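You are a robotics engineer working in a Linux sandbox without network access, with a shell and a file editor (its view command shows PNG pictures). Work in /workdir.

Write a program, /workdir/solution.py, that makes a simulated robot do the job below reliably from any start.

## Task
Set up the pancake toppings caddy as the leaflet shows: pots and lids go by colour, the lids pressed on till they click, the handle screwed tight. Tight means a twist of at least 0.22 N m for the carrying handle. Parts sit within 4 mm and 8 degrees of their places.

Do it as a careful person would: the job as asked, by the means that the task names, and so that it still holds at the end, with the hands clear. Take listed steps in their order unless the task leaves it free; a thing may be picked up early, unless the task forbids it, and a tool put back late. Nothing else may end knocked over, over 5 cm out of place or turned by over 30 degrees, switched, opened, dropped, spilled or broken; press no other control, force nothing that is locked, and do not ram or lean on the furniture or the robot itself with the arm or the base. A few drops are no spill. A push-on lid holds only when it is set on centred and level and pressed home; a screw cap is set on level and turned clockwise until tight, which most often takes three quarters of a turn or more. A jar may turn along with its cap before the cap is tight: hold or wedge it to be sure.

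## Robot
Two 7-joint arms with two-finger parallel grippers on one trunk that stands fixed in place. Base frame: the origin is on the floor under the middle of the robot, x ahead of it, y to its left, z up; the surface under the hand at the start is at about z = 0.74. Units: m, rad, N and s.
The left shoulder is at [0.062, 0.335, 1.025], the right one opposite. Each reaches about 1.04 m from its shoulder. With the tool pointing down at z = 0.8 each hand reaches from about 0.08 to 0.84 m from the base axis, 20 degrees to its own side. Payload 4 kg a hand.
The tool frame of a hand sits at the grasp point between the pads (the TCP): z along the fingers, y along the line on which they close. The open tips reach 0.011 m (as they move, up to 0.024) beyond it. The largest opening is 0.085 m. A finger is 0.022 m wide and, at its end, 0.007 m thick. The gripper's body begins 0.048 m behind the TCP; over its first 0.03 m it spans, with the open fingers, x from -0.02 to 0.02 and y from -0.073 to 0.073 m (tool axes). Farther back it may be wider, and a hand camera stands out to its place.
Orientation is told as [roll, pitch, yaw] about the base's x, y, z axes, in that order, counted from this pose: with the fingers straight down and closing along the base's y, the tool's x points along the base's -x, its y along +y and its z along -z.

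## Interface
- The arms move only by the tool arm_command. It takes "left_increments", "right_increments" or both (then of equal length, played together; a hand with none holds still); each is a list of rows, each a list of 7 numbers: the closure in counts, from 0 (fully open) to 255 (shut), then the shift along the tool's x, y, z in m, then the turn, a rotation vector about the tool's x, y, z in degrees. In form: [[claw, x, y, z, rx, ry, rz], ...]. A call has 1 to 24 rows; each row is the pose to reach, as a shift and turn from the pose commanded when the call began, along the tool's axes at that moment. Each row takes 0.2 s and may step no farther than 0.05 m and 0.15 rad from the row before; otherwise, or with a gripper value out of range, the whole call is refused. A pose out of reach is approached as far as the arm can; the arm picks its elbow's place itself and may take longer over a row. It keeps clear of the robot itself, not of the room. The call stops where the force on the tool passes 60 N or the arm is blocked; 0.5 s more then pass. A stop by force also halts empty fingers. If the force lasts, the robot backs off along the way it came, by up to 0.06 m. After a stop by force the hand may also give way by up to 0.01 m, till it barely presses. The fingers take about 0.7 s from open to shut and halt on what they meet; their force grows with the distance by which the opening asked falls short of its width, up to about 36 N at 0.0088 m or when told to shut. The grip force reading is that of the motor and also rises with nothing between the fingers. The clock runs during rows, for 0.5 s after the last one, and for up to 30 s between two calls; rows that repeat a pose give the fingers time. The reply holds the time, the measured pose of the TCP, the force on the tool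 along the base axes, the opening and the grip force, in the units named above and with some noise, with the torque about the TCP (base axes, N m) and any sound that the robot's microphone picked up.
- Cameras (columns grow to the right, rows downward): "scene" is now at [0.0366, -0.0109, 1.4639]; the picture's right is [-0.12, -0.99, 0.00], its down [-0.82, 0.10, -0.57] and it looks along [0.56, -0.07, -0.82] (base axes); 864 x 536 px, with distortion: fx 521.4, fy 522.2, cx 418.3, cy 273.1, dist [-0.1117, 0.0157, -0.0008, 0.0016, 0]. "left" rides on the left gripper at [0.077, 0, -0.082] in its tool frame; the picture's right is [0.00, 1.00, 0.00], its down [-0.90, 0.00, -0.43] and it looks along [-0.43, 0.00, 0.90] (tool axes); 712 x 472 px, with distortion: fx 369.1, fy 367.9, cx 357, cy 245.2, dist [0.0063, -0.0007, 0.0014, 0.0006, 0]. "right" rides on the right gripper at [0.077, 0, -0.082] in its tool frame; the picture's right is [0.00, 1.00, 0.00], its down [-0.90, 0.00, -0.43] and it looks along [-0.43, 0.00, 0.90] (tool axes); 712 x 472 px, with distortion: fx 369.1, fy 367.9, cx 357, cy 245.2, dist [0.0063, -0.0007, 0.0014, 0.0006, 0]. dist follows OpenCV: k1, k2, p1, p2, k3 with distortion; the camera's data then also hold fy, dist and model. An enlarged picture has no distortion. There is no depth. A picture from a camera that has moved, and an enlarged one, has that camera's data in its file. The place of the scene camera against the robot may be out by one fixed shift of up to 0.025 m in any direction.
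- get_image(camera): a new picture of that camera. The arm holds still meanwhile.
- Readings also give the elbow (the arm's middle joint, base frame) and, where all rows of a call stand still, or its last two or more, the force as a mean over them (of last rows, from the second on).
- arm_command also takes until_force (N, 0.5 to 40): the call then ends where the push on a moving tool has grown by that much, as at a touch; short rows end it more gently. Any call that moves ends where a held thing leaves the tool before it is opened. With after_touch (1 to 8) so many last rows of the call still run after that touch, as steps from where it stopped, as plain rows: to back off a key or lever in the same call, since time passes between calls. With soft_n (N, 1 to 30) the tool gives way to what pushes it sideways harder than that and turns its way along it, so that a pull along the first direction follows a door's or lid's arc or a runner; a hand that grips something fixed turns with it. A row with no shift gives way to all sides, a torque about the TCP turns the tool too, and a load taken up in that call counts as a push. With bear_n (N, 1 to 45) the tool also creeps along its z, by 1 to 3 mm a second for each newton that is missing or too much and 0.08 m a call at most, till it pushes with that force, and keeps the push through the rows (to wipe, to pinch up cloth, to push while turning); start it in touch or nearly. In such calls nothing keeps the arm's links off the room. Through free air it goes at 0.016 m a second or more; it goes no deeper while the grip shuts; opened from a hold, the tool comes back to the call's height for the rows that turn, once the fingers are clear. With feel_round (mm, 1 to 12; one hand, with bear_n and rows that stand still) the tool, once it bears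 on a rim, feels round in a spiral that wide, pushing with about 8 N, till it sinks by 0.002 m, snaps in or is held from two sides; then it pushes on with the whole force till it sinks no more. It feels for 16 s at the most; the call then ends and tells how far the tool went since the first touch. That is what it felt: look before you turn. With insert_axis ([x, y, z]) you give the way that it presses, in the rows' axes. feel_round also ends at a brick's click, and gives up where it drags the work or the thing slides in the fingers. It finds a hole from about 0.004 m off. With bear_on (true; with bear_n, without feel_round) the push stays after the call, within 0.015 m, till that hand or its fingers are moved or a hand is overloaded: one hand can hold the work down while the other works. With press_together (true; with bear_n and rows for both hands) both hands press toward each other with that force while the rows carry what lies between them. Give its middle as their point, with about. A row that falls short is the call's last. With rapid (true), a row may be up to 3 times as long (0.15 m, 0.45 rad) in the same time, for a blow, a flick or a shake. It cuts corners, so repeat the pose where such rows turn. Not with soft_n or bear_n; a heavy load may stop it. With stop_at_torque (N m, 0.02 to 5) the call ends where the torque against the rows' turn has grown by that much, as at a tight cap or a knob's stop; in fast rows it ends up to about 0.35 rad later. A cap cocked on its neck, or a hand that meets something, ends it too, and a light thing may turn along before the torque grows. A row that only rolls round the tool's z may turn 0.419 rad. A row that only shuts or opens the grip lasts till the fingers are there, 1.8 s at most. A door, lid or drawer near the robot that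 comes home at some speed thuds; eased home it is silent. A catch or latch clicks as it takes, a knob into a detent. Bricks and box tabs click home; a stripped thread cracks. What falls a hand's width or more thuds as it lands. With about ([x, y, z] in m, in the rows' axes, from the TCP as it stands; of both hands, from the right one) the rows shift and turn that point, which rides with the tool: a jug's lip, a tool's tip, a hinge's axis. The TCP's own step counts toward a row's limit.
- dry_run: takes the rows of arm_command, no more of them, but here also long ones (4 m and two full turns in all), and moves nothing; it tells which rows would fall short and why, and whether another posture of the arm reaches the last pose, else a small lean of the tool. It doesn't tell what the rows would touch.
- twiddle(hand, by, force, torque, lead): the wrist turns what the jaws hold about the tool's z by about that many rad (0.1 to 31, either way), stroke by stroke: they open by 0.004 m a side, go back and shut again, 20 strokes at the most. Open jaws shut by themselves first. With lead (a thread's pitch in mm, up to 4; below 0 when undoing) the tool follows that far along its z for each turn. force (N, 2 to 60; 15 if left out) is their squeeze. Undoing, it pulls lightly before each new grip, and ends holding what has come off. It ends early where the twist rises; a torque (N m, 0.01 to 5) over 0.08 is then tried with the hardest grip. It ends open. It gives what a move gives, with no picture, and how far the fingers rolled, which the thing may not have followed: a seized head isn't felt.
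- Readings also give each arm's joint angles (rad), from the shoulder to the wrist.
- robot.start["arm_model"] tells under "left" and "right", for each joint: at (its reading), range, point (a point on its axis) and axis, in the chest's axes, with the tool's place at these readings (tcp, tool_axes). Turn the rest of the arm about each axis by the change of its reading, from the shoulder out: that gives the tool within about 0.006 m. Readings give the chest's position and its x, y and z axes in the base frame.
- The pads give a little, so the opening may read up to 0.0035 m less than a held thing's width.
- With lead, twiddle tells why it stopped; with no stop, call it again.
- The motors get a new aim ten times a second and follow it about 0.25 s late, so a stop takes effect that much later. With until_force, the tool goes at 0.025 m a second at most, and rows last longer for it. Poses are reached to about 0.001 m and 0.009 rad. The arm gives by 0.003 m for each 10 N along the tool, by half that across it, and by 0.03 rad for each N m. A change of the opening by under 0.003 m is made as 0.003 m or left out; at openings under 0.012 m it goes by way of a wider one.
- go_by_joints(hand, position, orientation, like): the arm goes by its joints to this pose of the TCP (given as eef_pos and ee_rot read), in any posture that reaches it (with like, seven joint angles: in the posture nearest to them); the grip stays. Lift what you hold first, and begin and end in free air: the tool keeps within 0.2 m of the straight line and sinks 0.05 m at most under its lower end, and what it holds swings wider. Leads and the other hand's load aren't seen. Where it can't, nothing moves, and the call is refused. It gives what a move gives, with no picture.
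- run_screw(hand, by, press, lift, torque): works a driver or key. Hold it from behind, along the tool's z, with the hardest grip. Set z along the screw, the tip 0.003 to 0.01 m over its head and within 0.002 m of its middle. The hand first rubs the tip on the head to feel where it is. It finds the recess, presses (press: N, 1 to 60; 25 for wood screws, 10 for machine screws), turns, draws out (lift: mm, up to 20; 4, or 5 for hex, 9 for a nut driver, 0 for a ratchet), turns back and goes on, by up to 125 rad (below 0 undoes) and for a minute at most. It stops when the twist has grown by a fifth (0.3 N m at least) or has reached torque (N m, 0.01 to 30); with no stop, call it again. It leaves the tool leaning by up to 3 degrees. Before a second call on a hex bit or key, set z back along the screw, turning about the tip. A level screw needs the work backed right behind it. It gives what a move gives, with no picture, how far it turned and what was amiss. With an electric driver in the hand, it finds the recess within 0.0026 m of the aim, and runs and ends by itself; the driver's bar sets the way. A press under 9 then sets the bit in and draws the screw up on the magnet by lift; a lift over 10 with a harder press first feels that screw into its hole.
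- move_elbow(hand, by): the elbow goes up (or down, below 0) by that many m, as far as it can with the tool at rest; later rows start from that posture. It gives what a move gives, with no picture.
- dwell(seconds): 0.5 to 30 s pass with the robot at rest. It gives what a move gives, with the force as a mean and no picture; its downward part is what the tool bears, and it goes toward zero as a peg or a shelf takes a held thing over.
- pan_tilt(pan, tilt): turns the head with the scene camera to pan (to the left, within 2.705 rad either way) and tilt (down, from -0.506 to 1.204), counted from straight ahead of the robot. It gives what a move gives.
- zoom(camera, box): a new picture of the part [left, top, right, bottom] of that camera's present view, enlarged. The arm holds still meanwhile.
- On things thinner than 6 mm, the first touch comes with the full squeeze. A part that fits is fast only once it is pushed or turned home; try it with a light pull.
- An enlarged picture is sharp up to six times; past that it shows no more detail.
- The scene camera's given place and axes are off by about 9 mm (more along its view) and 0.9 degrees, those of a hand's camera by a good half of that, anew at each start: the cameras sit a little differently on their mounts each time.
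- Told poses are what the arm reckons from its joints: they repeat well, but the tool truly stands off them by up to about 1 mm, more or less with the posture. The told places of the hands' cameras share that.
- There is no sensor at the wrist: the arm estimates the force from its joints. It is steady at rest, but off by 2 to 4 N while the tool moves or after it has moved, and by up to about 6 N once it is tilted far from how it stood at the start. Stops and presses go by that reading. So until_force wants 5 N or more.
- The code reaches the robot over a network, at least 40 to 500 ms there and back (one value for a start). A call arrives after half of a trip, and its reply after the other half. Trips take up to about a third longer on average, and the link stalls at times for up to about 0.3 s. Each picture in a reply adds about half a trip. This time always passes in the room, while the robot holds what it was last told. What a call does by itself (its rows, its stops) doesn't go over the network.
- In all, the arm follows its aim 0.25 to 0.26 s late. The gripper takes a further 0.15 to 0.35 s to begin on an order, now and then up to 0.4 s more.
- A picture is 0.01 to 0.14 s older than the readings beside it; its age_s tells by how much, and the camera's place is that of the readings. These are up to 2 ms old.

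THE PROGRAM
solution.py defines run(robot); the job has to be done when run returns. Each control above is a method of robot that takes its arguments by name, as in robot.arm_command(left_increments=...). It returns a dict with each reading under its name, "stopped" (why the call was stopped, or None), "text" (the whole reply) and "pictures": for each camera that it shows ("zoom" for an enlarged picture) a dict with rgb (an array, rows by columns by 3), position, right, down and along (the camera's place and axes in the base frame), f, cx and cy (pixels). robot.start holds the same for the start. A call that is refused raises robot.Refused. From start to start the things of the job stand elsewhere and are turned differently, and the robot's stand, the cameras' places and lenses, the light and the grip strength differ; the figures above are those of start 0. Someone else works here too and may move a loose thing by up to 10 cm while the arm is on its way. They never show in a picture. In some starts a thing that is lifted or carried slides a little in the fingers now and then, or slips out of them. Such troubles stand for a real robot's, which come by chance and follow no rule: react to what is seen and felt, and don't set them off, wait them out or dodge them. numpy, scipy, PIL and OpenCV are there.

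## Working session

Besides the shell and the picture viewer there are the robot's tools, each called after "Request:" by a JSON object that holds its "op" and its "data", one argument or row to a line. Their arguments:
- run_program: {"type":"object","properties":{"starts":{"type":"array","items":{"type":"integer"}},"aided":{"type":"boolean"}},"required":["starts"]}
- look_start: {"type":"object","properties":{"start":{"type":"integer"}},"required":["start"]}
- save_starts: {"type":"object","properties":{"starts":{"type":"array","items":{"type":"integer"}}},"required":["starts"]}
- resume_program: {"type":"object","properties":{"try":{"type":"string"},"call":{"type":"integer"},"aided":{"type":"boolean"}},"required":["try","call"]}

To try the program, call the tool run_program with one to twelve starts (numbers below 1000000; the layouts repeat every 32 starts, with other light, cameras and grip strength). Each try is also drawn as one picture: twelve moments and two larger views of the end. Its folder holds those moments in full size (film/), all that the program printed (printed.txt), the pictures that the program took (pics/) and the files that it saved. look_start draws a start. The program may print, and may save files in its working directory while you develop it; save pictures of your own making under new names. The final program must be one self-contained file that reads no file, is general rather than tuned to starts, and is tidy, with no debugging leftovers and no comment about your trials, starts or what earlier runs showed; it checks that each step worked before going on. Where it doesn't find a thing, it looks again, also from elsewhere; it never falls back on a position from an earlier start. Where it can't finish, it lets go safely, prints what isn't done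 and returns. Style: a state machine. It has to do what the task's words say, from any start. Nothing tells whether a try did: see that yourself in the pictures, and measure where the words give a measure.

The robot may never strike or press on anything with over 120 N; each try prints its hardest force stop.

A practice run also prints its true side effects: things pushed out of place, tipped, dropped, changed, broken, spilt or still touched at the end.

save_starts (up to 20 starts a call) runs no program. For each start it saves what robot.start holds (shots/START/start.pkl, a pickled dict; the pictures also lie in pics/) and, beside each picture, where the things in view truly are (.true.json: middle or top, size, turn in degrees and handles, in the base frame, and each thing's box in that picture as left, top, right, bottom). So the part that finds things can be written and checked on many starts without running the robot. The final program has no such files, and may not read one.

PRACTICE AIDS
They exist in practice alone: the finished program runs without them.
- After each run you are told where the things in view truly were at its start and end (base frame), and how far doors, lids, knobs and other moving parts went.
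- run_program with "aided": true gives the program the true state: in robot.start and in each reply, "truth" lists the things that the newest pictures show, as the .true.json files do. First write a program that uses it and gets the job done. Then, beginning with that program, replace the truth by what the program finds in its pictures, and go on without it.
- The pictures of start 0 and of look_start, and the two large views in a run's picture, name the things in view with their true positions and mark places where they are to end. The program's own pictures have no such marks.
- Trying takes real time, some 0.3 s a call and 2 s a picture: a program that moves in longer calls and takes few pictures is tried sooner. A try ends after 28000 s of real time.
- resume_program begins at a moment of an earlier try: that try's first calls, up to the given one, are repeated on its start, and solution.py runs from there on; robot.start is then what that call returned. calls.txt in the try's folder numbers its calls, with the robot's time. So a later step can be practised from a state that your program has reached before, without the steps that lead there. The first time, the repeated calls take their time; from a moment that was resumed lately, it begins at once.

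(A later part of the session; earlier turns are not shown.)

```bash
cd /workdir; cat src/60_planning.py
```

```text
# --------------------------------------------------------------------------------------
# Planning: which hand takes a part how, where it sets it down, and by which way it goes.
# --------------------------------------------------------------------------------------

ROOM = 0.012
REGRIP_COST = 4.0
CARRY_COST = 2.0
TRAVEL_STEP = 0.025
HEADROOM = 0.018
CARRYING_HEIGHT, TRAVELLING_HEIGHT = 0.028, 0.065
FLAT = (ICE_PACK, DECK, SPOON)

# The grip is taken on the part turned by `way`, one of its alike turns; the move is `final` if it ends in a seat.
Plan = namedtuple("Plan", "cost arm grip way goal final")


def room_for(arm, grip, tool, solids):
    """How clear the open hand stays on its way down to the tool pose."""
    skin = hand_model(round((grip.width + grip.slack) * 1000)).skin
    room = ROOM
    for height in (0, 0.015, 0.035, 0.06, 0.09):
        if room > 0.001:
            room = clearance(moved(arm.in_reach(shift(z=height) @ tool), skin), solids, room)
    return room


def easiest_hold(arm, grip, part, place, solids):
    """The alike turn of the part at the place for which the grip, and a rise from it, come easiest: (cost, turn)."""
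    rise = shift(z=part.entry if place.holder else 0.025)
    ways = turns(15) if part.model is SPOON and not place.holder else part.model.alike
    tools = [place.where @ way @ grip.tool for way in ways]
    strains = [max(arm.strain(tool), arm.strain(rise @ tool)) for tool in tools]
    best = (np.inf, np.eye(4))
    for index in np.argsort(strains):
        if strains[index] >= best[0]:
            break
        room = room_for(arm, grip, tools[index], solids)
        eye, middle = moved(rise @ tools[index], HAND_CAMERA), moved(rise @ place.where, [part.model.middle])
        blind = any(solid.hides(eye, middle, 0.012)[0] for solid in solids if solid.high[2] > middle[0, 2] + 0.02)
        cost = strains[index] + 3 * (1 - room / ROOM) ** 2 + blind
        if room > 0.001 and cost < best[0]:
            best = (cost, ways[index])
    return best


def resting_places(table, part):
    """Where the part may be set down to take it with another grip or the other hand."""
    places = [Place(None, level(spot, yaw) @ rest) for spot in table.free_spots(part) for rest in part.rests
              for yaw in ([0] if part.model.round and not tilt_of(rest) else np.radians([0, 120, 240]))]
    if part.model is SPOON:
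        places += [hole._replace(seat=hole.seat @ way) for hole in table.holes(part) for way in turns(30)]
    return places


def plan_transfer(table, arms, part, held=None, set_down=False):
    """The first move on the cheapest way into a seat, or None.

    `held` is the (arm, grip) that has the part now; with `set_down` it is to be set down and taken anew first.
    """
    options = [(arm, grip) for arm in arms for grip in part.grips] + ([held] if held else [])
    solids = table.solids(part)

    def holds(place):
        return place, [easiest_hold(arm, grip, part, place, solids) for arm, grip in options]

    def cheapest(origin, targets):
        plans = [Plan(pick + put + grip.cost + CARRY_COST * apart(origin[0].where, place.where) + to_go,
                      arm, grip, way, place._replace(seat=place.seat @ turned), not to_go)
                 for (place, target), to_go in targets
                 for (arm, grip), (pick, way), (put, turned) in zip(options, origin[1], target)
                 if (grip.final or to_go and not origin[0].holder) and pick + put + to_go < np.inf]
        return min(plans, key=lambda plan: plan.cost, default=Plan(np.inf, *[None] * 5))

    if held:
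        start = Place(None, held[0].tool), [(0 if option is held else np.inf, np.eye(4)) for option in options]
    else:
        start = holds(part.place)
    finals = [(holds(seat), 0) for seat in table.vacant(part, table.cooler, part.seats)]
    regrips = []
    if set_down or cheapest(start, finals).cost > REGRIP_COST + 2:
        rests = [holds(place) for place in resting_places(table, part)]
        for _ in range(2):
            regrips = [(rest, REGRIP_COST + cheapest(rest, finals + regrips).cost) for rest in rests]
    plan = cheapest(start, regrips if set_down else finals + regrips)
    return plan if plan.cost < np.inf else None


def plan_push(table, arms, part):
    """How shut fingers can slide the part toward a place where a grip can take it: (arm, tool pose, shift), or None.

    They press on top of a flat part, and stand behind any other.
    """
    if part.holder:
        return None
    solids, own = table.solids(part), part.model.at(part.where)
    skin, hand = moved(part.where, part.model.skin), hand_model(0).skin
    flat = part.model in FLAT
    height = Relief(own).under(np.array([part.middle]), 3)[0] if flat else skin[:, 2].min() + 0.0025

    def room(push):
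        return nearness(skin + push, solids, 0.07)

    def awkwardness(push):
        x, y, _ = part.middle + push
        far = min(length((x, y) - arm.shoulder[:2]) for arm in arms) - 0.6
        there = Place(None, shift(*push) @ part.where)
        hold = min(easiest_hold(arm, grip, part, there, solids)[0] + grip.cost for arm in arms for grip in part.grips)
        return 0.05 * min(hold, 10) + 2 * max(far, 0.4 - x, abs(y) - 0.4, 0) - room(push) + 0.05 * length(push)

    def at_part(push, yaw, pitch, ahead):
        points = moved(tool := tool_pose((0, 0, 0), bearing(push) + yaw, pitch), hand)
        tips = points[points[:, 2] < points[:, 2].min() + 0.001].mean(0)
        tool = shift(*np.r_[part.middle[:2], height] - tips + ahead * push / length(push)) @ tool
        while not flat and nearness(moved(tool, hand), own, 0.005) < 0.005:
            tool = shift(*-0.003 * push / length(push)) @ tool
        return tool

    stay, shares = np.zeros(3), np.linspace(0, 1, 7)
    pushes = [way[:3, 0] * span for way in turns(15) for span in (0.04, 0.08, 0.12)]
    pushes = [push for push in pushes if min(room(push * share) for share in shares) > min(room(stay), 0.006) - 0.001]
    for push in itertools.takewhile(np.any, sorted([stay] + pushes, key=awkwardness)):
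        tools = [at_part(push, *np.radians(angles), ahead) for ahead in (0, 0.005)[:1 + flat]
                 for angles in itertools.product(range(0, 360, 90), range(-30, 31, 15))]
        for arm, tool in sorted(itertools.product(arms, tools), key=lambda option: option[0].strain(option[1])):
            way = [shift(z=0.04) @ tool] + [shift(*push * share) @ tool for share in shares]
            if all(arm.strain(at) < np.inf and nearness(moved(at, hand), solids, 0.003) > 0.002 for at in way):
                return arm, tool, push
    return None


class Relief:
    """The height of what stands on the table, on a grid."""

    CELL = 0.003
    CORNER = np.array([0.0, -0.9])

    def __init__(self, solids):
        heights = np.full((400, 600), TABLE, np.float32)
        for solid in solids:
            footprint = np.zeros(heights.shape, np.uint8)
            cv2.fillConvexPoly(footprint, cv2.convexHull(np.int32(self.cells(solid.points)[:, ::-1].copy())), 1)
            cells = np.argwhere(footprint)
            roofs = solid.planes[solid.planes[:, 2] > 0.3]
            tops = -((cells * self.CELL + self.CORNER) @ roofs[:, :2].T + roofs[:, 3]) / roofs[:, 2]
            np.maximum.at(heights, tuple(cells.T), tops.min(1, initial=solid.high[2]))
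        brushes = {mm: cv2.getStructuringElement(cv2.MORPH_ELLIPSE, (2 * mm // 3 + 1,) * 2) for mm in (3, 15, 36)}
        self.grown = {mm: cv2.dilate(heights, brush) for mm, brush in brushes.items()}

    def cells(self, points):
        return np.round((points[:, :2] - self.CORNER) / self.CELL).astype(int)

    def under(self, points, margin_mm):
        """The greatest height within the margin of each point."""
        return self.grown[margin_mm][tuple(np.clip(self.cells(points), 0, (399, 599)).T)]


def curves(start, goal):
    """Lines over the table from place to place: the straight one, then bows to either side."""
    chord = goal[:2] - start[:2]
    aside = np.array([-chord[1], chord[0]]) / (length(chord) + 1e-9)
    share = np.linspace(0, 1, 40)[:, None]
    for along, bow in [(0.5, 0)] + list(itertools.product((0.2, 0.6, 1.0, 1.3), (0.1, -0.1, 0.22, -0.22, 0.36, -0.36))):
        line = start[:2] + 2 * share * (1 - share) * (along * chord + bow * aside) + share ** 2 * chord
        low, high = np.min([start[:2], goal[:2], (0.31, -0.58)], 0), np.max([start[:2], goal[:2], (0.85, 0.50)], 0)
        if np.all((line > low - 0.001) & (line < high + 0.001)):
            yield line


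def sweeps(start, goal, line, rolling):
    """Poses along the line, for both ways round: the tool turns about the vertical, or is `rolling` about its axis."""
    (first_yaw, first_lean), (last_yaw, last_lean) = yaw_and_lean(start), yaw_and_lean(goal)
    run = np.r_[0, np.cumsum(np.linalg.norm(np.diff(line, axis=0), axis=1) + 1e-9)]
    short = wrapped(last_yaw - first_yaw)

    def pose_at(share, swing):
        x, y = (np.interp(share * run[-1], run, column) for column in line.T)
        lean = (moved(turn("z", -rolling * swing * share), first_lean) * (1 - share)
                + moved(turn("z", rolling * swing * (1 - share)), last_lean) * share)
        return (level((x, y, start[2, 3] * (1 - share) + goal[2, 3] * share), first_yaw + swing * share)
                @ from_step(np.r_[0, 0, 0, lean]) @ pose(rotation=FINGERS_DOWN))

    for swing in (short, short - np.copysign(2 * np.pi, short)):
        count = 2 + int(max(run[-1] / TRAVEL_STEP, (abs(swing) + length(last_lean - first_lean)) / 0.13))
        yield [pose_at(share, swing) for share in np.linspace(0, 1, count)]


def over_the_top(arm, way, body, relief, floor):
    """The way, raised wherever the body (tool frame) would come too near to things or to the table."""
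    steps = np.arange(len(way))
    slack = 0.03 * np.maximum(abs(steps - steps[:, None]) - 1, 0)
    for _ in range(2):
        way, needed = [arm.in_reach(tool) for tool in way], []
        for step, tool in enumerate(way):
            points = moved(tool, body)
            ground = relief.under(points, 15 if 1 < step < len(way) - 2 else 3)
            needed.append(tool[2, 3] + max((np.maximum(ground + HEADROOM, TABLE + floor) - points[:, 2]).max(), 0))
        way = [shift(z=height - tool[2, 3]) @ tool for tool, height in zip(way, (needed - slack).max(1))]
    return way


def route(arm, goal, hand, load, solids):
    """A clear way to the goal. A load (points in the tool frame) goes low and over bare table as far as it can."""
    start, relief, body = arm.tool, Relief(solids), np.vstack([hand, load])

    def clear_ways(rolling):
        for line in curves(place_of(start), place_of(goal)):
            for way in sweeps(start, goal, line, rolling):
                if len(load):
                    way[1:-1] = [shift(z=TABLE - moved(tool, body)[:, 2].min()) @ tool for tool in way[1:-1]]
                way = over_the_top(arm, way, body, relief, CARRYING_HEIGHT if len(load) else TRAVELLING_HEIGHT)
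                if arm.can_follow(way):
                    yield way + [goal]

    def risk(way):
        return sum(0.3 + 25 * (points[:, 2].min() - TABLE) + 1.5 * (relief.under(points, 36).max() > TABLE + 0.002)
                   + 3 * ramp(points[:, 0].mean(), 0.38, 0.30) for points in (moved(tool, load) for tool in way))

    for ways in map(clear_ways, (False, True)):
        if way := min(ways, key=risk, default=None) if len(load) else next(ways, None):
            return way
    raise Trouble(f"no clear way for the {arm.name} hand")


def viewpoints(arm, point, distance, slant, used, solids, margin):
    """Tool poses with a clear view of the point: first the easy ones near that slant, least like the `used` ones."""
    def novelty(tool, other):
        baseline = length(moved(tool, HAND_CAMERA) - moved(other, HAND_CAMERA)) / distance
        return min(baseline, 0.7) * 4 + min(length(to_step(inverse(other) @ tool)[3:]), 1.6)

    def cost(tool):
        swing = abs(arm.posture(tool).twist - arm.reading("joint angles")[6])
        return (arm.strain(tool) - 3 * lean_of(tool) + 3 * abs(np.arcsin(tool[2, 0]) + slant) + 0.1 * swing
                - min((novelty(tool, other) for other in used), default=0))

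    tools = [aimed(point, yaw, pitch, distance) for yaw in np.radians(np.arange(0, 360, 20))
             for pitch in (0.35, 0.15, -0.05, -0.25, -0.5, -0.75)]
    screens = [solid for solid in solids if solid.distance(np.array([point]), 0.01) > 0.005]
    for tool in sorted((tool for tool in tools if arm.strain(tool) < np.inf), key=cost):
        if (clearance(moved(tool, arm.hand.skin), solids, margin) >= margin
                and not any(screen.hides(moved(tool, HAND_CAMERA), np.array([point]))[0] for screen in screens)):
            yield tool
```

```bash
cd /workdir; head -c 29000 src/70_job.py
```

```text
# --------------------------------------------------------------------------------------
# The job.
# --------------------------------------------------------------------------------------

HOVER = 0.07
SQUEEZE = 0.009
LEAD_IN = 0.004
MOVED_AT_MOST = 0.14
TIGHT_TORQUE = 0.33
THREAD_PITCH_MM = 1.25
PRESS_LIMIT = 52
SPIN_TOLERANCE = 0.075
TROUBLES_PER_PART = 14
MOST_PUSHES = 8


class State(enum.Enum):
    """Each state names the method of `Job` that works it and returns the next state."""

    CALIBRATE = "calibrate"
    SURVEY = "survey"
    CHOOSE = "choose"
    PUSH = "push"
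    APPROACH = "approach"
    GRASP = "grasp"
    CARRY = "carry"
    INSERT = "insert"
    SCREW = "screw"
    PRESS = "press"
    RELEASE = "release"
    INSPECT = "inspect"
    RECOVER = "recover"
    GIVE_UP = "give_up"
    END = None


class Job:
    def __init__(self, robot):
        self.link = Link(robot)
        self.arms = [Arm(self.link, name) for name in ("left", "right")]
        self.head = Head(self.link, self.arms)
        self.table = Table()
        self.calibrated = False
        self.part = None        # the part being worked on
        self.plan = None        # its present move
        self.held = None        # its pose in the tool frame while it is in the hand
        self.taken = None       # that pose as it was when the fingers shut
        self.portrait = None
        self.lost_at = None     # where the hand was at the last trouble
        self.troubles = Counter()
        self.pushes = 0

    def run(self):
        state = State.CALIBRATE
        while state is not State.END:
            try:
                state = getattr(self, state.value)()
            except Trouble as trouble:
                print(f"{self.part.name if self.part else state.value}: {trouble}")
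                self.troubles[self.part] += 1
                if state is State.GIVE_UP:
                    break
                state = State.RECOVER if self.troubles[self.part] < TROUBLES_PER_PART else State.GIVE_UP
        missing = [part.name for part in self.table.parts if not part.done]
        print("Not done: " + ", ".join(missing) if missing else "The caddy is set up.")

    # ---- States ----

    def calibrate(self):
        """Learns how each camera really sits on its mount, from things on the table."""
        table = self.table
        for arm in self.arms:
            arm.unfold()
        self.head.face(0)
        wide = self.head.look()
        for thing in table.search_order:
            table.put_best(thing, wide)
        seen, measured = {thing: thing.where for thing in table.landmarks()}, []
        if not seen:
            raise Trouble("nothing is in sight")
        for arm in self.arms:
            target = min(seen, key=lambda part: length(part.middle[:2] - (0.5, 0.28 * arm.side)) - part.model.radius)
            views = self.views_of(arm, target.middle, (0.34, 0.32, 0.29, 0.27, 0.26), margin=0.06)
            measured += calibrate_hand(arm, views, table)
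        calibrate_head(wide, table, {thing: seen[thing] for thing in measured})
        for guess in set(table.search_order) - set(measured):
            guess.place = None
        self.calibrated = True
        return State.SURVEY

    def survey(self):
        """Finds everything that is not in the caddy yet."""
        self.park()
        wide = self.head.look()
        for thing in map(self.table.marker, self.table.search_order):
            if self.is_doubtful(thing):
                known = thing.place and thing is not self.part
            else:
                known = thing.place and thing.model.radius > 0.065 and self.table.confirm(thing, [wide], 0.04)
            if not known:
                self.locate(thing, wide)
        return State.CHOOSE

    def choose(self):
        """Takes up the easiest part of the leaflet's next step."""
        if not self.table.waiting():
            return State.INSPECT
        self.review()
        self.part, self.plan = self.first_plan(plan_transfer)
        return State.APPROACH if self.plan else State.PUSH

    def push(self):
        """Slides a part that no grip can take over the table with the shut fingers."""
        self.part, plan = self.first_plan(plan_push)
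        self.pushes += 1
        if not plan or self.pushes > MOST_PUSHES:
            raise Trouble("no grip gets it to its place")
        part, (arm, tool, push) = self.part, plan
        on_part, arm.opening = inverse(part.where) @ tool, 0.0
        self.go(arm, arm.in_reach(shift(z=0.05) @ tool))
        if not self.table.recheck(part, [arm.look()], 0.008):
            raise Trouble("it is not where it was")
        press = shift(z=-0.005 * (part.model in FLAT))
        arm.feel(shift(z=0.02) @ part.where @ on_part, press @ part.where @ on_part)
        arm.follow([press @ arm.tool, shift(*push) @ press @ arm.tool], step=0.007, until_force=16)
        arm.rise(0.05, draw=0.008)
        part.place, self.lost_at = None, place_of(arm.tool)
        return State.SURVEY

    def approach(self):
        """Hovers over the part and measures it; plans anew if it is not where it was thought to be."""
        table, part = self.table, self.part
        for _ in range(4):
            if part.tumbled:
                self.sight(self.plan.arm, part)
                self.replan()
            arm, grip, holder, planned = self.plan.arm, self.plan.grip, self.plan.goal.holder, part.where
            if holder and table.marker(holder) is not table.deck:
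                self.sight(arm, holder)
            arm.opening = grip.width + grip.slack
            self.go(arm, arm.in_reach(shift(z=HOVER) @ self.grip_pose()))
            view = arm.look()
            if not (part.tumbled and table.recheck(part, [view], 0.008)):
                self.measure(table.marker(part), [view])
            if apart(part.where, planned) < 0.008 and room_for(arm, grip, self.grip_pose(), table.solids(part)) > 0.001:
                return State.GRASP
            self.replan()
        raise Trouble("it does not stay in one place")

    def grasp(self):
        table, part, arm, grip = self.table, self.part, self.plan.arm, self.plan.grip
        tool, marker, from_above = self.grip_pose(), table.marker(part), arm.view
        arm.move([arm.in_reach(shift(z=HOVER - 0.01) @ tool)])
        if arm.feel(arm.in_reach(shift(z=0.03) @ tool), tool):
            raise Trouble("the fingers touched something on the way down")
        arm.settle(tool)
        if marker.model is not SPOON:
            if not table.recheck(marker, [arm.look()], 0.004):
                raise Trouble("it is no longer between the fingers")
            table.confirm(marker, [from_above, arm.view], 0.002)
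        arm.set_opening(grip.width - SQUEEZE)
        if not arm.grips(grip.width):
            part.place = None
            raise Trouble(f"the fingers shut to {arm.gap * 1000:.0f} mm")
        # The pads centre the part and square it up; only its place along them is taken from the pictures.
        along, _, depth = place_of(inverse(arm.tool) @ self.grip_pose())
        self.held = self.taken = shift(along, 0, depth) @ inverse(grip.tool)
        self.portrait = Portrait(arm.look_at_hand(), part.model.at(self.held))
        arm.rise(part.entry if part.middle[2] > TABLE + 0.04 else 0.025)
        return State.CARRY

    def carry(self):
        """Brings the part over its goal and lines it up there."""
        part, arm, goal = self.part, self.plan.arm, self.plan.goal
        part.place = None
        self.go(arm, self.goal_pose(self.entry()))
        for _ in range(3):
            aim = self.goal_pose(self.entry())
            self.measure_hold()
            if goal.holder:
                self.measure_holder(arm.view.behind(part.model.at(arm.tool @ self.held)))
            self.go(arm, self.goal_pose(self.entry()))
            if apart(aim, self.goal_pose(self.entry())) < 0.002:
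                break
        arm.settle(self.goal_pose(self.entry()))
        return State.INSERT

    def insert(self):
        """Lowers the part by feel; the height at which it stops tells whether it went in."""
        part, arm, seated = self.part, self.plan.arm, self.plan.goal.holder is not None
        play = part.play if self.plan.final else 0.008 if seated else 0.012
        self.link.heard = ""
        for feeling_round in (True, True, False):
            if not arm.feel(shift(z=-self.height() - 0.014) @ arm.tool):
                raise Trouble("it met nothing at its place")
            sunk = arm.lean(0.006 if seated else 0.004)
            if self.plan.final and part.model in LIDS.values() and "snap" in self.link.heard:
                return State.PRESS
            if self.height() > part.play:
                self.measure_hold()
            self.check_hold()
            if self.height() < (0.003 if sunk > 0.005 else play):
                if self.plan.final and part.model is HANDLE:
                    return State.SCREW
                return State.PRESS if self.plan.final and part.model in LIDS.values() else State.RELEASE
            if seated and sunk < 0.005 and feeling_round:
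                arm.command([arm.tool] * 2, bear_n=8, feel_round=3, insert_axis=(-arm.tool[2, :3]).tolist())
        raise Trouble(f"it stopped {self.height() * 1000:.0f} mm above its place")

    def screw(self):
        """Turns the handle down the post till the twist reaches the tight torque."""
        arm, turned = self.plan.arm, 0.0
        self.square_up()
        self.part.place, self.held = self.plan.goal, None
        for _ in range(4):
            reply = self.link.call("twiddle", hand=arm.name, by=25, force=20, torque=TIGHT_TORQUE, lead=THREAD_PITCH_MM)
            turned += reply["fingers rolled"]
            if "torque asked for" in (reply["stopped"] or ""):
                if turned > 2 * np.pi:
                    self.part.done = True
                    return State.RELEASE
                self.link.call("twiddle", hand=arm.name, by=-turned - np.pi, force=40, lead=-THREAD_PITCH_MM)
                raise Trouble("it is cocked on the thread")
        raise Trouble("it does not get tight")

    def press(self):
        """Presses the lid harder and harder till it clicks, unless it has clicked on the way down."""
        arm = self.plan.arm
        if "snap" not in self.link.heard:
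            self.square_up()
            arm.lean(0.004, until=lambda: "snap" in self.link.heard or arm.reading("ft_force")[2] > PRESS_LIMIT)
        if "snap" not in self.link.heard:
            raise Trouble("it did not click")
        self.part.place, self.part.done, self.held = self.plan.goal, True, None
        return State.RELEASE

    def release(self):
        """Lets go and rises; the parts that can sit askew are looked at as well."""
        part = self.part
        part.place = self.plan.goal
        self.let_go()
        if part.model is SPOON and part.holder:
            self.check_spoon()
        elif self.plan.final and part.model in (ICE_PACK, DECK):
            self.check_seat()
        part.done = self.plan.final
        return State.CHOOSE

    def inspect(self):
        """With the hands clear, looks once more at what shows of the caddy; a hand gives a second opinion."""
        table = self.table
        self.part = self.plan = None
        self.park()
        self.head.look()
        zoomed = self.head.zoom(table.deck.middle + (0, 0, 0.03), 0.15)
        self.measure(table.deck, [zoomed])
        for part in table.parts:
            if part.model in (HANDLE, SPOON, *LIDS.values()) and not table.stays(part, [zoomed]):
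                top = moved(part.where, (0, 0, part.model.points[:, 2].max()))
                views = self.views_of(self.arms[int(top[1] < 0)], top, (0.2, 0.2))
                self.measure(table.deck, views)
                if table.is_gone(part, views, 0.003):
                    self.part, self.lost_at, part.done, part.place = part, top, False, None
                    raise Trouble("it is no longer in its place")
        self.park()
        return State.END

    def recover(self):
        """Gets clear after a trouble; goes on with the part if it is still well held, else looks for it."""
        if not self.calibrated:
            return State.CALIBRATE
        if not self.plan:
            return State.SURVEY
        part, arm = self.part, self.plan.arm
        self.lost_at = place_of(arm.tool)
        part.shun(self.plan.grip, 0.5 * self.troubles[part])
        if self.held is not None:
            part.place, anew = None, self.troubles[part] % 2 == 0
            with contextlib.suppress(Trouble):
                self.check_hold()
                arm.rise(np.clip(self.entry() - self.height(), 0.01, 0.08))
                if arm.is_contorted():
                    self.travel(arm, arm.home)
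                    arm.unfold()
                if not (anew and part.model is SPOON):
                    self.replan(set_down=anew)
                    return State.CARRY
        self.clear_hand()
        self.plan = None
        return State.SURVEY

    def give_up(self):
        """Lays down what is in the hand and gets the hands clear."""
        if self.plan:
            self.clear_hand()
        self.park()
        return State.END

    # ---- The present move ----

    def first_plan(self, planner):
        """The nearest part of the leaflet's next step for which the planner finds a way, and that plan."""
        parts = sorted(self.table.waiting(), key=lambda part: part.middle[0])
        plans = ((part, planner(self.table, self.arms, part)) for part in parts)
        return next(((part, plan) for part, plan in plans if plan), (parts[0], None))

    def replan(self, set_down=False):
        held = None if self.held is None else (self.plan.arm, self.plan.grip._replace(tool=inverse(self.held)))
        plan = plan_transfer(self.table, self.arms, self.part, held, set_down)
        if not plan:
            raise Trouble("no grip gets it to its place")
        self.plan = plan

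    def entry(self):
        return self.part.entry if self.plan.goal.holder else 0.02

    def grip_pose(self):
        return self.part.where @ self.plan.way @ self.plan.grip.tool

    def goal_pose(self, height):
        """The tool's pose with the held part that high above its goal."""
        return shift(z=height) @ self.plan.goal.where @ inverse(self.held)

    def height(self):
        return (self.plan.arm.tool @ self.held - self.plan.goal.where)[2, 3]

    def check_hold(self):
        if not self.plan.arm.grips(self.plan.grip.width):
            raise Trouble("it slipped out of the fingers")

    def measure_hold(self):
        """Follows the part if it has slid or swung between the pads; a spoon shows too little of itself for that."""
        self.check_hold()
        view, model = self.plan.arm.look_at_hand(), self.part.model
        slide = None if model is SPOON else self.portrait.follow(view, spins=model is DECK)
        if slide is not None:
            self.held = slide @ self.held

    def square_up(self):
        """If the part has slid in the fingers, takes it anew where it stands on its seat's lead-in."""
        arm, width = self.plan.arm, self.plan.grip.width
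        if self.held is not self.taken:
            arm.set_opening(width + 0.008)
            self.held = self.taken
            arm.move([self.goal_pose(LEAD_IN)], step=0.005, angle_step=0.05)
            arm.set_opening(width - SQUEEZE)
            self.check_hold()

    def let_go(self):
        arm, grip = self.plan.arm, self.plan.grip
        arm.set_opening(max(arm.gap, grip.width + grip.slack))
        self.held = None
        arm.rise(HOVER - 0.012, draw=0.012)

    def clear_hand(self):
        """Lays whatever still hangs in the fingers on bare table, opens them and rises."""
        arm = self.plan.arm
        if self.held is not None and arm.gap > arm.opening + 0.002:
            self.held = shift(z=0.05) @ self.held
            tools = [pose(spot + (0, 0, 0.2), arm.tool[:3, :3]) for spot in self.table.free_spots(self.part)]
            with contextlib.suppress(Trouble):
                tools.sort(key=lambda tool: arm.strain(tool) + 3 * apart(tool, arm.tool))
                self.go(arm, tools[0] if tools else arm.tool)
            arm.feel(shift(z=TABLE + 0.01 - moved(arm.tool, arm.hand.skin)[:, 2].min()) @ arm.tool)
            self.lost_at = place_of(arm.tool)
        if self.held is not None or arm.tool[2, 3] < TABLE + 0.16:
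            self.let_go()

    def check_seat(self):
        """Measures the ice pack or the deck where it was let go; in doubt, the cooler as well."""
        table, part, arm, goal = self.table, self.part, self.plan.arm, self.plan.goal
        fit = table.fit(part, [arm.look()], goal.where, 0.008)
        if part is not table.deck and apart(fit.where, goal.where) > 0.002:
            self.sight(arm, table.cooler)
        if not part.shows_in(fit) or apart(fit.where, goal.where) > (0.01 if part is table.deck else 0.003):
            part.place = None
            raise Trouble("it does not lie in its place")
        if part is table.deck:
            table.seat_deck(fit.where)

    def check_spoon(self):
        """Measures which way the spoon faces, for it can spin between the pads."""
        table, part, goal = self.table, self.part, self.plan.goal
        views = self.views_of(self.plan.arm, moved(part.where, (0, 0, 0.1)), (0.155, 0.155))
        table.confirm(table.marker(part), views, 0.004)
        if not table.measure_spin(part, views, 180 if self.troubles[part] else 60):
            part.place = None
            raise Trouble("it does not stand in its hole")
        if self.plan.final and abs(bearing((inverse(goal.seat) @ part.place.seat)[:, 0])) > SPIN_TOLERANCE:
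            raise Trouble("it faces the wrong way")

    def measure_holder(self, view):
        """Measures what the part is to go into, past the part; by the head if the part hides too much."""
        table = self.table
        marker = table.marker(self.plan.goal.holder)
        if table.confirm(marker, [view], 0.004) if marker is table.deck else table.stays(marker, [view]):
            return
        carried = self.part.model.at(self.plan.arm.tool @ self.held)
        views = [view, self.head.zoom(marker.middle, marker.model.radius + 0.03).behind(carried)]
        fit = table.fit(marker, views[1:], marker.where, 0.004)
        missing = fit.in_sight > 30 and not marker.shows_in(fit)
        if missing and not table.seek(marker, views, marker.middle, MOVED_AT_MOST):
            raise Trouble(f"the {marker.name} is not where it was")

    # ---- Moving and looking ----

    def go(self, arm, goal):
        """Moves the hand, with what it holds, by a clear way; the other hand goes home first."""
        self.park(but=arm)
        self.travel(arm, goal)

    def travel(self, arm, goal):
        hand = hand_model(round(1000 * max(arm.gap, arm.opening))).skin
        change = to_step(inverse(arm.tool) @ goal)
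        if length(change[:3]) < 0.012 and length(change[3:]) < 0.12:
            arm.move([goal])
        elif self.held is not None and arm is self.plan.arm:
            arm.move(route(arm, goal, hand, moved(self.held, self.part.model.skin), self.table.solids()), step=0.03)
        else:
            arm.move(route(arm, goal, hand, np.zeros((0, 3)), self.table.solids()))

    def park(self, but=None):
        for arm in self.arms:
            if arm is not but and apart(arm.tool, arm.home) > 0.03:
                self.travel(arm, arm.home)
            if arm is not but and arm.is_contorted():
                arm.unfold()

    def views_of(self, arm, point, distances, margin=0.025, slant=0.0):
        """Pictures of a point by the hand's camera, from as many sides as there are distances."""
        views, used = [], []
        for distance in distances:
            tools = (tool for farther in (0, 0.04, 0.09)
                     for tool in viewpoints(arm, point, distance + farther, slant, used, self.table.solids(), margin))
            tool = next(tools, None)
            if tool is None:
                raise Trouble(f"the {arm.name} hand finds no place to look from")
            self.go(arm, tool)
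            used.append(tool)
            views.append(arm.look())
        return views

    def measure(self, thing, views):
        """Measures the thing in the views; searches them if someone has moved it."""
        table = self.table
        if not table.confirm(thing, views, min(thing.model.radius / 4, 0.02)):
            if thing.tumbled or not table.seek(thing, views, thing.middle, MOVED_AT_MOST):
                raise Trouble(f"the {thing.name} is not where it was")

    def sight(self, arm, thing):
        """Measures the thing closely, from two sides; from three if it has tumbled."""
        distances = [0.15 + 0.7 * thing.model.radius] * (2 + thing.tumbled)
        views = self.views_of(arm, thing.middle, distances, slant=0.25 * thing.tumbled)
        if not (thing.tumbled and self.table.examine(thing, views, thing.middle, 0.06)):
            self.measure(self.table.marker(thing), views)

    def is_doubtful(self, thing):
        """The handle and any part that has given trouble may lie anyhow, so only a hand's pictures count for them."""
        return thing in self.table.parts and not thing.done and (thing.model is HANDLE or self.troubles[thing] > 0)

    def locate(self, thing, wide):
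        """Searches the whole table: in the head's picture, then with the hands' cameras."""
        table, doubtful = self.table, self.is_doubtful(thing)
        if not thing.holder:
            thing.place = None
        fits = table.candidates(thing, [wide])[:3]
        spots = [moved(fit.where, thing.model.middle) for fit in fits]
        for spot in [] if doubtful else spots:
            zoomed = self.head.zoom(spot, thing.model.radius + 0.04)
            if table.seek(thing, [zoomed], spot, max(0.04, thing.model.radius / 2)):
                return
        spots += [(x, y) for x in (0.45, 0.75) for y in (0.3, 0.05, -0.2, -0.45)]
        if doubtful and self.lost_at is not None and not (fits and fits[0].support > 0.85):
            spots = sorted([self.lost_at] + spots, key=lambda spot: length(spot[:2] - self.lost_at[:2]))
        relief = Relief(table.solids(thing))
        for (x, y, *_), wary in [(spot, True) for spot in spots] + [(spot, False) for spot in spots[:3]]:
            arm, spot = self.arms[int(y < 0)], np.r_[x, y, relief.under(np.array([(x, y)]), 15) + 0.01]
            with contextlib.suppress(Trouble):
                views = self.views_of(arm, spot, (0.28, 0.28, 0.28), margin=0.06, slant=0.25)
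                if (doubtful and table.examine(thing, views, spot, 0.2, wary)
                        or thing.model is not SPOON and table.seek(thing, views, spot, 0.2)):
                    return self.sight(arm, thing)
        raise Trouble(f"the {thing.name} is nowhere to be seen")

    def review(self):
        """Glances over the table and follows the loose things that someone has moved."""
        table, wide = self.table, self.head.look()
        for thing in table.search_order:
            followed = thing.place and not thing.tumbled and table.marker(thing) is thing
            if followed and table.is_gone(thing, [wide], 0.008):
                zoomed = self.head.zoom(thing.middle, MOVED_AT_MOST + thing.model.radius)
                table.seek(thing, [zoomed], thing.middle, MOVED_AT_MOST)


def run(robot):
    Job(robot).run()
```

```bash
cd /workdir; cat dev/plansim.py; cat dev/debug.py | head -120
```

```text
"""plansim.py first_seed last_seed from_step : plays the planner through shuffled layouts"""
exec(open('/workdir/dev/replay.py').read())
import time
lay=pickle.load(open('/workdir/dev/layouts.pkl','rb'))
def free(t,th,where):
    pts=moved(where,th.model.skin)+(0,0,0.004); others=[o for o in t.known() if (o.holder or o) is not th]
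    c=moved(where,th.model.middle)
    return nearness(pts,solids_of(others)+SURROUNDINGS,0.01)>0.004 and all(nearness(moved(o.where,o.model.skin),th.model.at(where),0.01)>0.002 for o in others) and 0.29<c[0]-th.model.radius*0.5 and abs(c[1])<0.52
def nudge(t,th,rng):
    for _ in range(30):
        a=rng.uniform(0,2*np.pi); r=rng.uniform(0.04,0.10); w=shift(r*np.cos(a),r*np.sin(a))@th.where
        if free(t,th,w): t.put(th,w); return
def play(seed,first,verbose=False):
    rng=np.random.default_rng(seed); s=sorted(lay)[seed%len(lay)]
    t,arms,_=load_state(*lay[s]); notes=[]
    def seat(p,goal):
        p.place=goal; p.done=True
        if p is t.deck: t.seat_deck(goal.where)
    for p in t.parts:
        if p.step<first:
            v=t.vacant(p,t.cooler,p.seats); seat(p,v[rng.integers(len(v))] if p is t.deck else v[0])
    if seed>=len(lay):
        nudge(t,t.cooler,rng)
        if rng.random()<0.3: nudge(t,t.rack,rng)
    nudged=set()
    for it in range(40):
        parts=sorted(t.waiting(),key=lambda p:p.middle[0])
        if not parts: return s,t,'ok',notes
        if seed>=len(lay) and not parts[0].holder and parts[0] not in nudged:
            nudged.add(parts[0])
            if rng.random()<0.4: nudge(t,parts[0],rng)
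        p,pl=next(((p,pl) for p in parts for pl in [plan_transfer(t,arms,p)] if pl),(parts[0],None))
        if not pl:
            p,pu=next(((p,pl) for p in parts for pl in [plan_push(t,arms,p)] if pl),(parts[0],None))
            if not pu: return s,t,'DEAD %s %s'%(p.name,np.round(p.middle*1000)),notes
            p.place=Place(None,shift(*pu[2])@p.where); notes.append('push '+p.name); continue
        a=pl.arm
        try:
            for o in arms:
                if o is not a: set_tool(o,o.home)
            tool=p.where@pl.way@pl.grip.tool; hand=hand_model(round(1000*(pl.grip.width+pl.grip.slack))).skin
            hover=a.in_reach(shift(z=HOVER)@tool); route(a,hover,hand,np.zeros((0,3)),t.solids())
            set_tool(a,a.in_reach(shift(z=p.entry if p.middle[2]>TABLE+.04 else .025)@tool)); old=p.place; p.place=None
            goal=shift(z=p.entry if pl.goal.holder else .02)@pl.goal.where@pl.grip.tool
            route(a,goal,hand_model(round(1000*pl.grip.width)).skin,moved(inverse(pl.grip.tool),p.model.skin),t.solids()); set_tool(a,goal)
        except Trouble as e: notes.append('ROUTE %s %s'%(p.name,'load' if p.place is None else 'empty'))
        if pl.final: seat(p,pl.goal)
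        else: p.place=pl.goal; notes.append('regrip '+p.name)
        if pl.final and lean_of(tool)>0.3: notes.append('lean%.0f %s'%(np.degrees(lean_of(tool)),p.name))
    return s,t,'LOOP',notes
if __name__=='__main__':
    for seed in range(int(sys.argv[1]),int(sys.argv[2])+1):
        t0=time.time(); s,t,r,notes=play(seed,int(sys.argv[3])); c=t.cooler.where
        print(seed,s,'(%.0f %.0f %.0f)'%(c[0,3]*1000,c[1,3]*1000,np.degrees(bearing(c[:,0]))),r,dict(Counter(notes)),'%.0fs'%(time.time()-t0),flush=True)


# ---- development hooks ----
import pickle, time, traceback
np.set_printoptions(precision=4, suppress=True, linewidth=200)
_LOG = open("log.txt", "w", buffering=1); _REC = open("replies.pkl", "wb"); _G = {"n": 0, "truth": {}, "job": None}
_NAMES = {"cooler": "marble cooler", "deck": "caddy deck", "ice pack": "ice pack", "spoon": "topping spoon", "handle": "carrying handle", "red pot": "cranberry pot",
          "green pot": "chives pot", "yellow pot": "apple sauce pot", "blue pot": "sour cream pot", **{c + " lid": c + " pot lid" for c in CORNERS}}
def log(*a): print("%d|%.0f" % (_G["n"], _G["job"].link.readings["clock"] if _G["job"] else 0), *a, file=_LOG)
def mm(x): return "(" + " ".join("%.1f" % (v * 1000) for v in x) + ")"
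def delta(a, b): return mm(place_of(b) - place_of(a)) + "%.1fd" % np.degrees(length(to_step(inverse(a) @ b)[3:]))
def terr(thing, where):
    ts = _G["truth"].get(_NAMES.get(thing.name))
    if not ts: return ""
    c = moved(where, thing.model.middle); t = min(ts, key=lambda t: length(np.array(t["centre"]) - c))
    if tilt_of(where) > 0.1 or t.get("tilt", 0) > 5: return "C" + mm(c - t["centre"]) + " tilt %.0f/%s z%.0f" % (np.degrees(tilt_of(where)), t.get("tilt"), (t["centre"][2] - TABLE) * 1000)
    t = min(ts, key=lambda t: length(np.array(t["centre"][:2]) - where[:2, 3]))
    return "T" + mm(np.r_[where[:2, 3] - t["centre"][:2], where[2, 3] - t["foot_top_z"][0]]) + ("" if thing.model.round else "%.1fd" % (np.degrees(wrapped(2 * (bearing(where[:2, 0]) - np.radians(t["yaw"])))) / 2))
def _strip(r): return {**r, "pictures": {k: {a: b for a, b in p.items() if a != "rgb"} for k, p in (r.get("pictures") or {}).items()}}
_call = Link.call
def _logged_call(self, control, **k):
    _G["n"] += 1
    try: r = _call(self, control, **k)
    except Trouble:
        pickle.dump((control, k, None), _REC); raise
    pickle.dump((control, k, _strip(r)), _REC); _REC.flush()
    if r.get("pictures") and r.get("truth"):
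        _G["truth"] = {}
        for t in r["truth"]: _G["truth"].setdefault(t["name"], []).append(t)
    heard = r["text"].partition("heard:")[2].strip()[:60]
    st = r.get("stopped")
    if control == "twiddle": log("   twiddle", r.get("fingers rolled"), r.get("strokes"), st, r[k["hand"] + "_eef_pos"], r[k["hand"] + "_wrist_torque"])
    elif st or heard or "feel_round" in k: log("   ", control, "STOP" if st else "", "touch" if st and "as much as was asked" in st else st or "", heard, r["text"].partition("first touch:")[2][:32].replace("\n", " ") + r["text"][:0] if "feel_round" in k else "")
    return r
Link.call = _logged_call
def _wrap(cls, name, after):
    f = getattr(cls, name)
    def g(self, *a, **k):
        r = f(self, *a, **k); after(self, r, *a, **k); return r
    setattr(cls, name, g)
_fit = Table.fit
def _logged_fit(self, thing, views, where, spread, *a):
    f = _fit(self, thing, views, where, spread, *a)
    import sys
    who = sys._getframe(1).f_code.co_name
    if who in ("confirm", "release", "measure_holder", "stays") or who == "is_gone" and f.support < 0.6 * thing.enough and f.in_sight > 20:
        log("  fit", who[:4], thing.name, "%.2f/%d" % (f.support, f.in_sight), delta(where, f.where), terr(thing, f.where))
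    return f
Table.fit = _logged_fit
def _cands(self, r, thing, views, around=None, radius=None):
    import sys
    if sys._getframe(2).f_code.co_name != "calibrate_hand": log("  cand", thing.name, radius, *["%.2f/%d@%s%s" % (f.support, f.in_sight, mm(f.where[:2, 3]), terr(thing, f.where) if i == 0 else "") for i, f in enumerate(r[:3])])
_wrap(Table, "candidates", _cands)
def _exam(self, r, part, views, around, radius, wary=False):
    log("  exam", part.name, radius, mm(around[:2]), r, *([mm(part.middle), terr(part, part.where)] if r else [[(t["centre"], t.get("tilt")) for t in _G["truth"].get(_NAMES.get(part.name), [])][:4]]))
_wrap(Table, "examine", _exam)
_wrap(Table, "measure_spin", lambda self, r, spoon, views, most: log("  spin", r, "%.1f" % np.degrees(bearing(spoon.where[:, 0])), "true", [t["yaw"] for t in _G["truth"].get("topping spoon", []) if length(np.array(t["centre"]) - spoon.middle) < 0.02]))
def _mount(camera): return "[" + " ".join("%.2f" % (v * 1000) for v in to_step(camera.mount)) + "]"
_ch = calibrate_hand
def calibrate_hand(arm, views, table):
    r = _ch(arm, views, table); log("  calib True", _mount(arm.camera), *[t.name + terr(t, t.where) for t in r]); return r
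_chd = calibrate_head
def calibrate_head(view, table, seen):
    _chd(view, table, seen); log("  calib True", _mount(view.camera))
def _state(name):
    f = getattr(Job, name)
    def g(self):
        _G["job"] = self; t0 = time.process_time(); p = self.plan
        extra = ""
        if name == "approach":
            t = self.grip_pose(); extra = "%s cost %.1f w%.0f yaw %.0f lean %.0f final %s from %s to %s" % (p.arm.name, p.cost, p.grip.width * 1000, np.degrees(wrapped(yaw_and_lean(t)[0])), np.degrees(lean_of(t)), p.final, mm(self.part.middle), mm(place_of(p.goal.where)))
        if name in ("carry",): extra = "held " + delta(inverse(p.grip.tool), self.held) + " gap %.1f" % (p.arm.gap * 1000)
        if name in ("release", "screw", "press") and self.held is not None: extra = "at " + delta(p.goal.where, p.arm.tool @ self.held) + " F%s" % p.arm.reading("ft_force")
        if name in ("choose", "recover"):
            T = self.table
            pickle.dump(dict(cams=[(c.mount, c.told_mount, c.white) for c in (self.arms[0].camera, self.arms[1].camera, self.head.camera)],
                things=[(t.place and (T.things.index(t.holder) if t.holder else None, t.place.seat), getattr(t, "done", None), self.troubles[t]) for t in T.things],
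                openings=[a.opening for a in self.arms], part=self.part and T.things.index(self.part), state=name, model=self.link.robot.start.get("arm_model"), shoulders=[a.shoulder for a in self.arms]), open("state_%d_%s.pkl" % (_G["n"], name), "wb"))
        log(name.upper(), self.part.name if self.part else "", extra)
        try: return f(self)
        except Trouble as e:
            log("TROUBLE", e); raise
        finally:
            if time.process_time() - t0 > 8: log("  cpu %.0f" % (time.process_time() - t0))
    setattr(Job, name, g)
for _s in State:
    if _s.value: _state(_s.value)
_mh = Job.measure_hold
def _logged_mh(self):
    h = self.held; _mh(self)
    if h is not self.held: log("  SLID", delta(h, self.held))
    log("  hold", terr(self.part, self.plan.arm.tool @ self.held))
Job.measure_hold = _logged_mh
_wrap(Arm, "lean", lambda self, r, *a, **k: log("  lean sank %.1f" % (r * 1000), "h %.1f" % (_G["job"].height() * 1000) if _G["job"].held is not None else ""))
_run = run
def run(robot):
    pickle.dump(_strip(robot.start), _REC)
    try: _run(robot)
    except Exception:
        log("CRASH", traceback.format_exc()); raise
    log("END")
```

```bash
cd /workdir; (OMP_NUM_THREADS=1 timeout 1500 python3 dev/plansim.py 0 30 2 > /tmp/ps_a.txt 2>&1 &) ; (OMP_NUM_THREADS=1 timeout 1500 python3 dev/plansim.py 31 62 2 > /tmp/ps_b.txt 2>&1 &) ; cat dev/edit.py; cat dev/show.sh; sed -n 1,80p dev/replay.py
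```

```text
def sub(path, old, new, count=1):
    p='/workdir/src/'+path; s=open(p).read()
    assert s.count(old)>=1, (path, old)
    assert count!=1 or s.count(old)==1, ('many', path, old)
    open(p,'w').write(s.replace(old,new))
def between(path, start, end, new):
    p='/workdir/src/'+path; s=open(p).read(); a=s.index(start); b=s.index(end,a+1) if end else len(s)
    open(p,'w').write(s[:a]+new+s[b:])
#!/bin/bash
# show.sh run from to [grep -v pattern]
awk -F'|' -v a=$2 -v b=$3 '$1+0>=a && $1+0<=b' /workdir/runs/$1/log.txt | grep -vE "${4:-CHOOSE|GRASP|INSERT|STOP touch|cpu}" | sed -E 's/^([0-9]+)\|[0-9]+ +/\1 /; s/fit conf/c/' | cut -c1-150
"""replay.py run_dir : exec helpers; load(run) -> calls list; view(run,n) -> View with the calibration of that run"""
exec(open('/workdir/dev/lib.py').read())
import re
class Run:
    def __init__(s,name):
        s.d='/workdir/runs/'+name; f=open(s.d+'/replies.pkl','rb'); s.start=pickle.load(f); s.calls=[None]
        while True:
            try: s.calls.append(pickle.load(f))
            except Exception: break
        s.log=open(s.d+'/log.txt').read(); m=re.findall(r'calib True \[([^\]]*)\]',s.log)[-3:]
        s.cams={}
        for i,k in enumerate(('left','right','scene')):
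            p=dict(s.start['pictures'][k],rgb=cv2.imread(s.d+f'/pics/000_{k}.png')[...,::-1])
            s.cams[k]=Camera(p,told_frame(p) if i==2 else toolpose(s.start,k))
            if len(m)==3: s.cams[k].mount=from_step(np.array(m[i].split(),float)/1000)
        s.cams['zoom']=s.cams.get('scene')
        s.files=dict(zip(s.looks(),sorted((f for f in glob.glob(s.d+'/pics/*.png') if '/000_' not in f),key=lambda f:int(os.path.basename(f).split('_')[0]))))
    def reply(s,n):
        r=dict(s.calls[n][2]); r['pictures']={k:dict(p,rgb=cv2.imread(s.files[n])[...,::-1].copy()) for k,p in r['pictures'].items()}
        return r
    def tool(s,n,h):
        while h+'_eef_pos' not in s.calls[n][2]: n-=1
        return toolpose(s.calls[n][2],h),s.calls[n][2][h+'_finger_gap']
    def view(s,n):
        r=s.reply(n); k,p=list(r['pictures'].items())[0]; scr=[]; t=told_frame(p)
        if k in('left','right'):
            t,g=s.tool(n,k); scr=hand_model(round(g*1000)).fingers.at(t)
        return View(p,s.cams[k],t,scr)
    def truth(s,n): return truth_of(s.calls[n][2].get('truth',[]))
    def looks(s,a=0,b=10**6): return [n for n in range(max(a,1),min(b,len(s.calls))) if s.calls[n][0] in('get_image','zoom')]

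def load_state(run,name):
    """Table and arms as they were at a saved state"""
    st=pickle.load(open(f'/workdir/runs/{run}/state_{name}.pkl','rb')); t=Table()
    for th,(pl,done,_) in zip(t.things,st['things']):
        th.place=pl and Place(t.things[pl[0]] if pl[0] is not None else None,pl[1])
        if done is not None: th.done=done
    L=Link(FakeRobot(0)); arms=[Arm(L,n) for n in('left','right')]
    for a,s in zip(arms,st['shoulders']): a.shoulder=s; set_tool(a,a.home)
    return t,arms,(t.things[st['part']] if st['part'] else None)
```

```bash
cd /workdir; grep -n "measure_holder\|meas \|stay" runs/032_start21/log.txt | head -30; grep -n "cand cooler" runs/032_start21/log.txt; cat /tmp/ps_a.txt /tmp/ps_b.txt
```

```text
61:63|116   fit stay cooler 0.35/498 (6.1 4.8 0.0)0.0d 
62:64|116   fit meas cooler 0.36/754 (3.2 -2.8 -0.0)0.3d 
66:66|121   fit stay cooler 0.81/337 (-0.2 0.3 0.0)0.0d 
80:95|169   fit stay cooler 0.90/289 (-0.3 -0.5 -0.0)0.0d 
94:126|218   fit stay cooler 0.00/0 (0.0 -0.0 0.0)0.0d 
95:127|218   fit meas cooler 0.52/224 (-1.1 -0.1 -0.0)0.2d 
349:588|1020   fit stay handle 0.79/61 (-0.0 -1.1 -0.0)7.1d 
350:588|1020   fit stay red lid 0.78/60 (0.3 -1.0 0.0)1.5d 
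351:588|1020   fit stay green lid 0.65/48 (-0.1 -0.3 -0.0)0.4d 
352:588|1020   fit stay yellow lid 0.72/61 (0.0 -0.2 0.0)1.9d 
353:588|1020   fit stay blue lid 0.79/48 (-0.8 -0.6 -0.0)1.6d 
354:588|1020   fit stay spoon 0.97/31 (-0.2 -0.2 -0.0)0.7d 
355:588|1020   fit stay spoon 0.72/32 (0.3 -0.5 0.0)0.5d 
356:588|1020   fit stay spoon 0.81/31 (0.0 -0.5 0.0)0.5d 
357:588|1020   fit stay spoon 1.00/31 (-0.8 -0.3 -0.0)0.6d 
5:4|8   cand cooler None 0.73/476@(565.5 -2.4) 0.73/476@(565.5 -2.4) 0.75/476@(565.5 -2.6)
27:31|75   cand cooler None 0.78/480@(560.0 -5.6) 0.77/480@(560.0 -5.6) 0.78/480@(560.0 -5.6)
28:32|75   cand cooler 0.07494998332221295 0.69/844@(560.6 -5.8) 0.70/844@(560.7 -5.8) 0.67/844@(559.2 -5.8)
63:64|116   cand cooler 0.14 0.77/1133@(504.7 -33.6) 0.77/1133@(504.7 -33.6) 0.46/1174@(461.7 -31.7)
```

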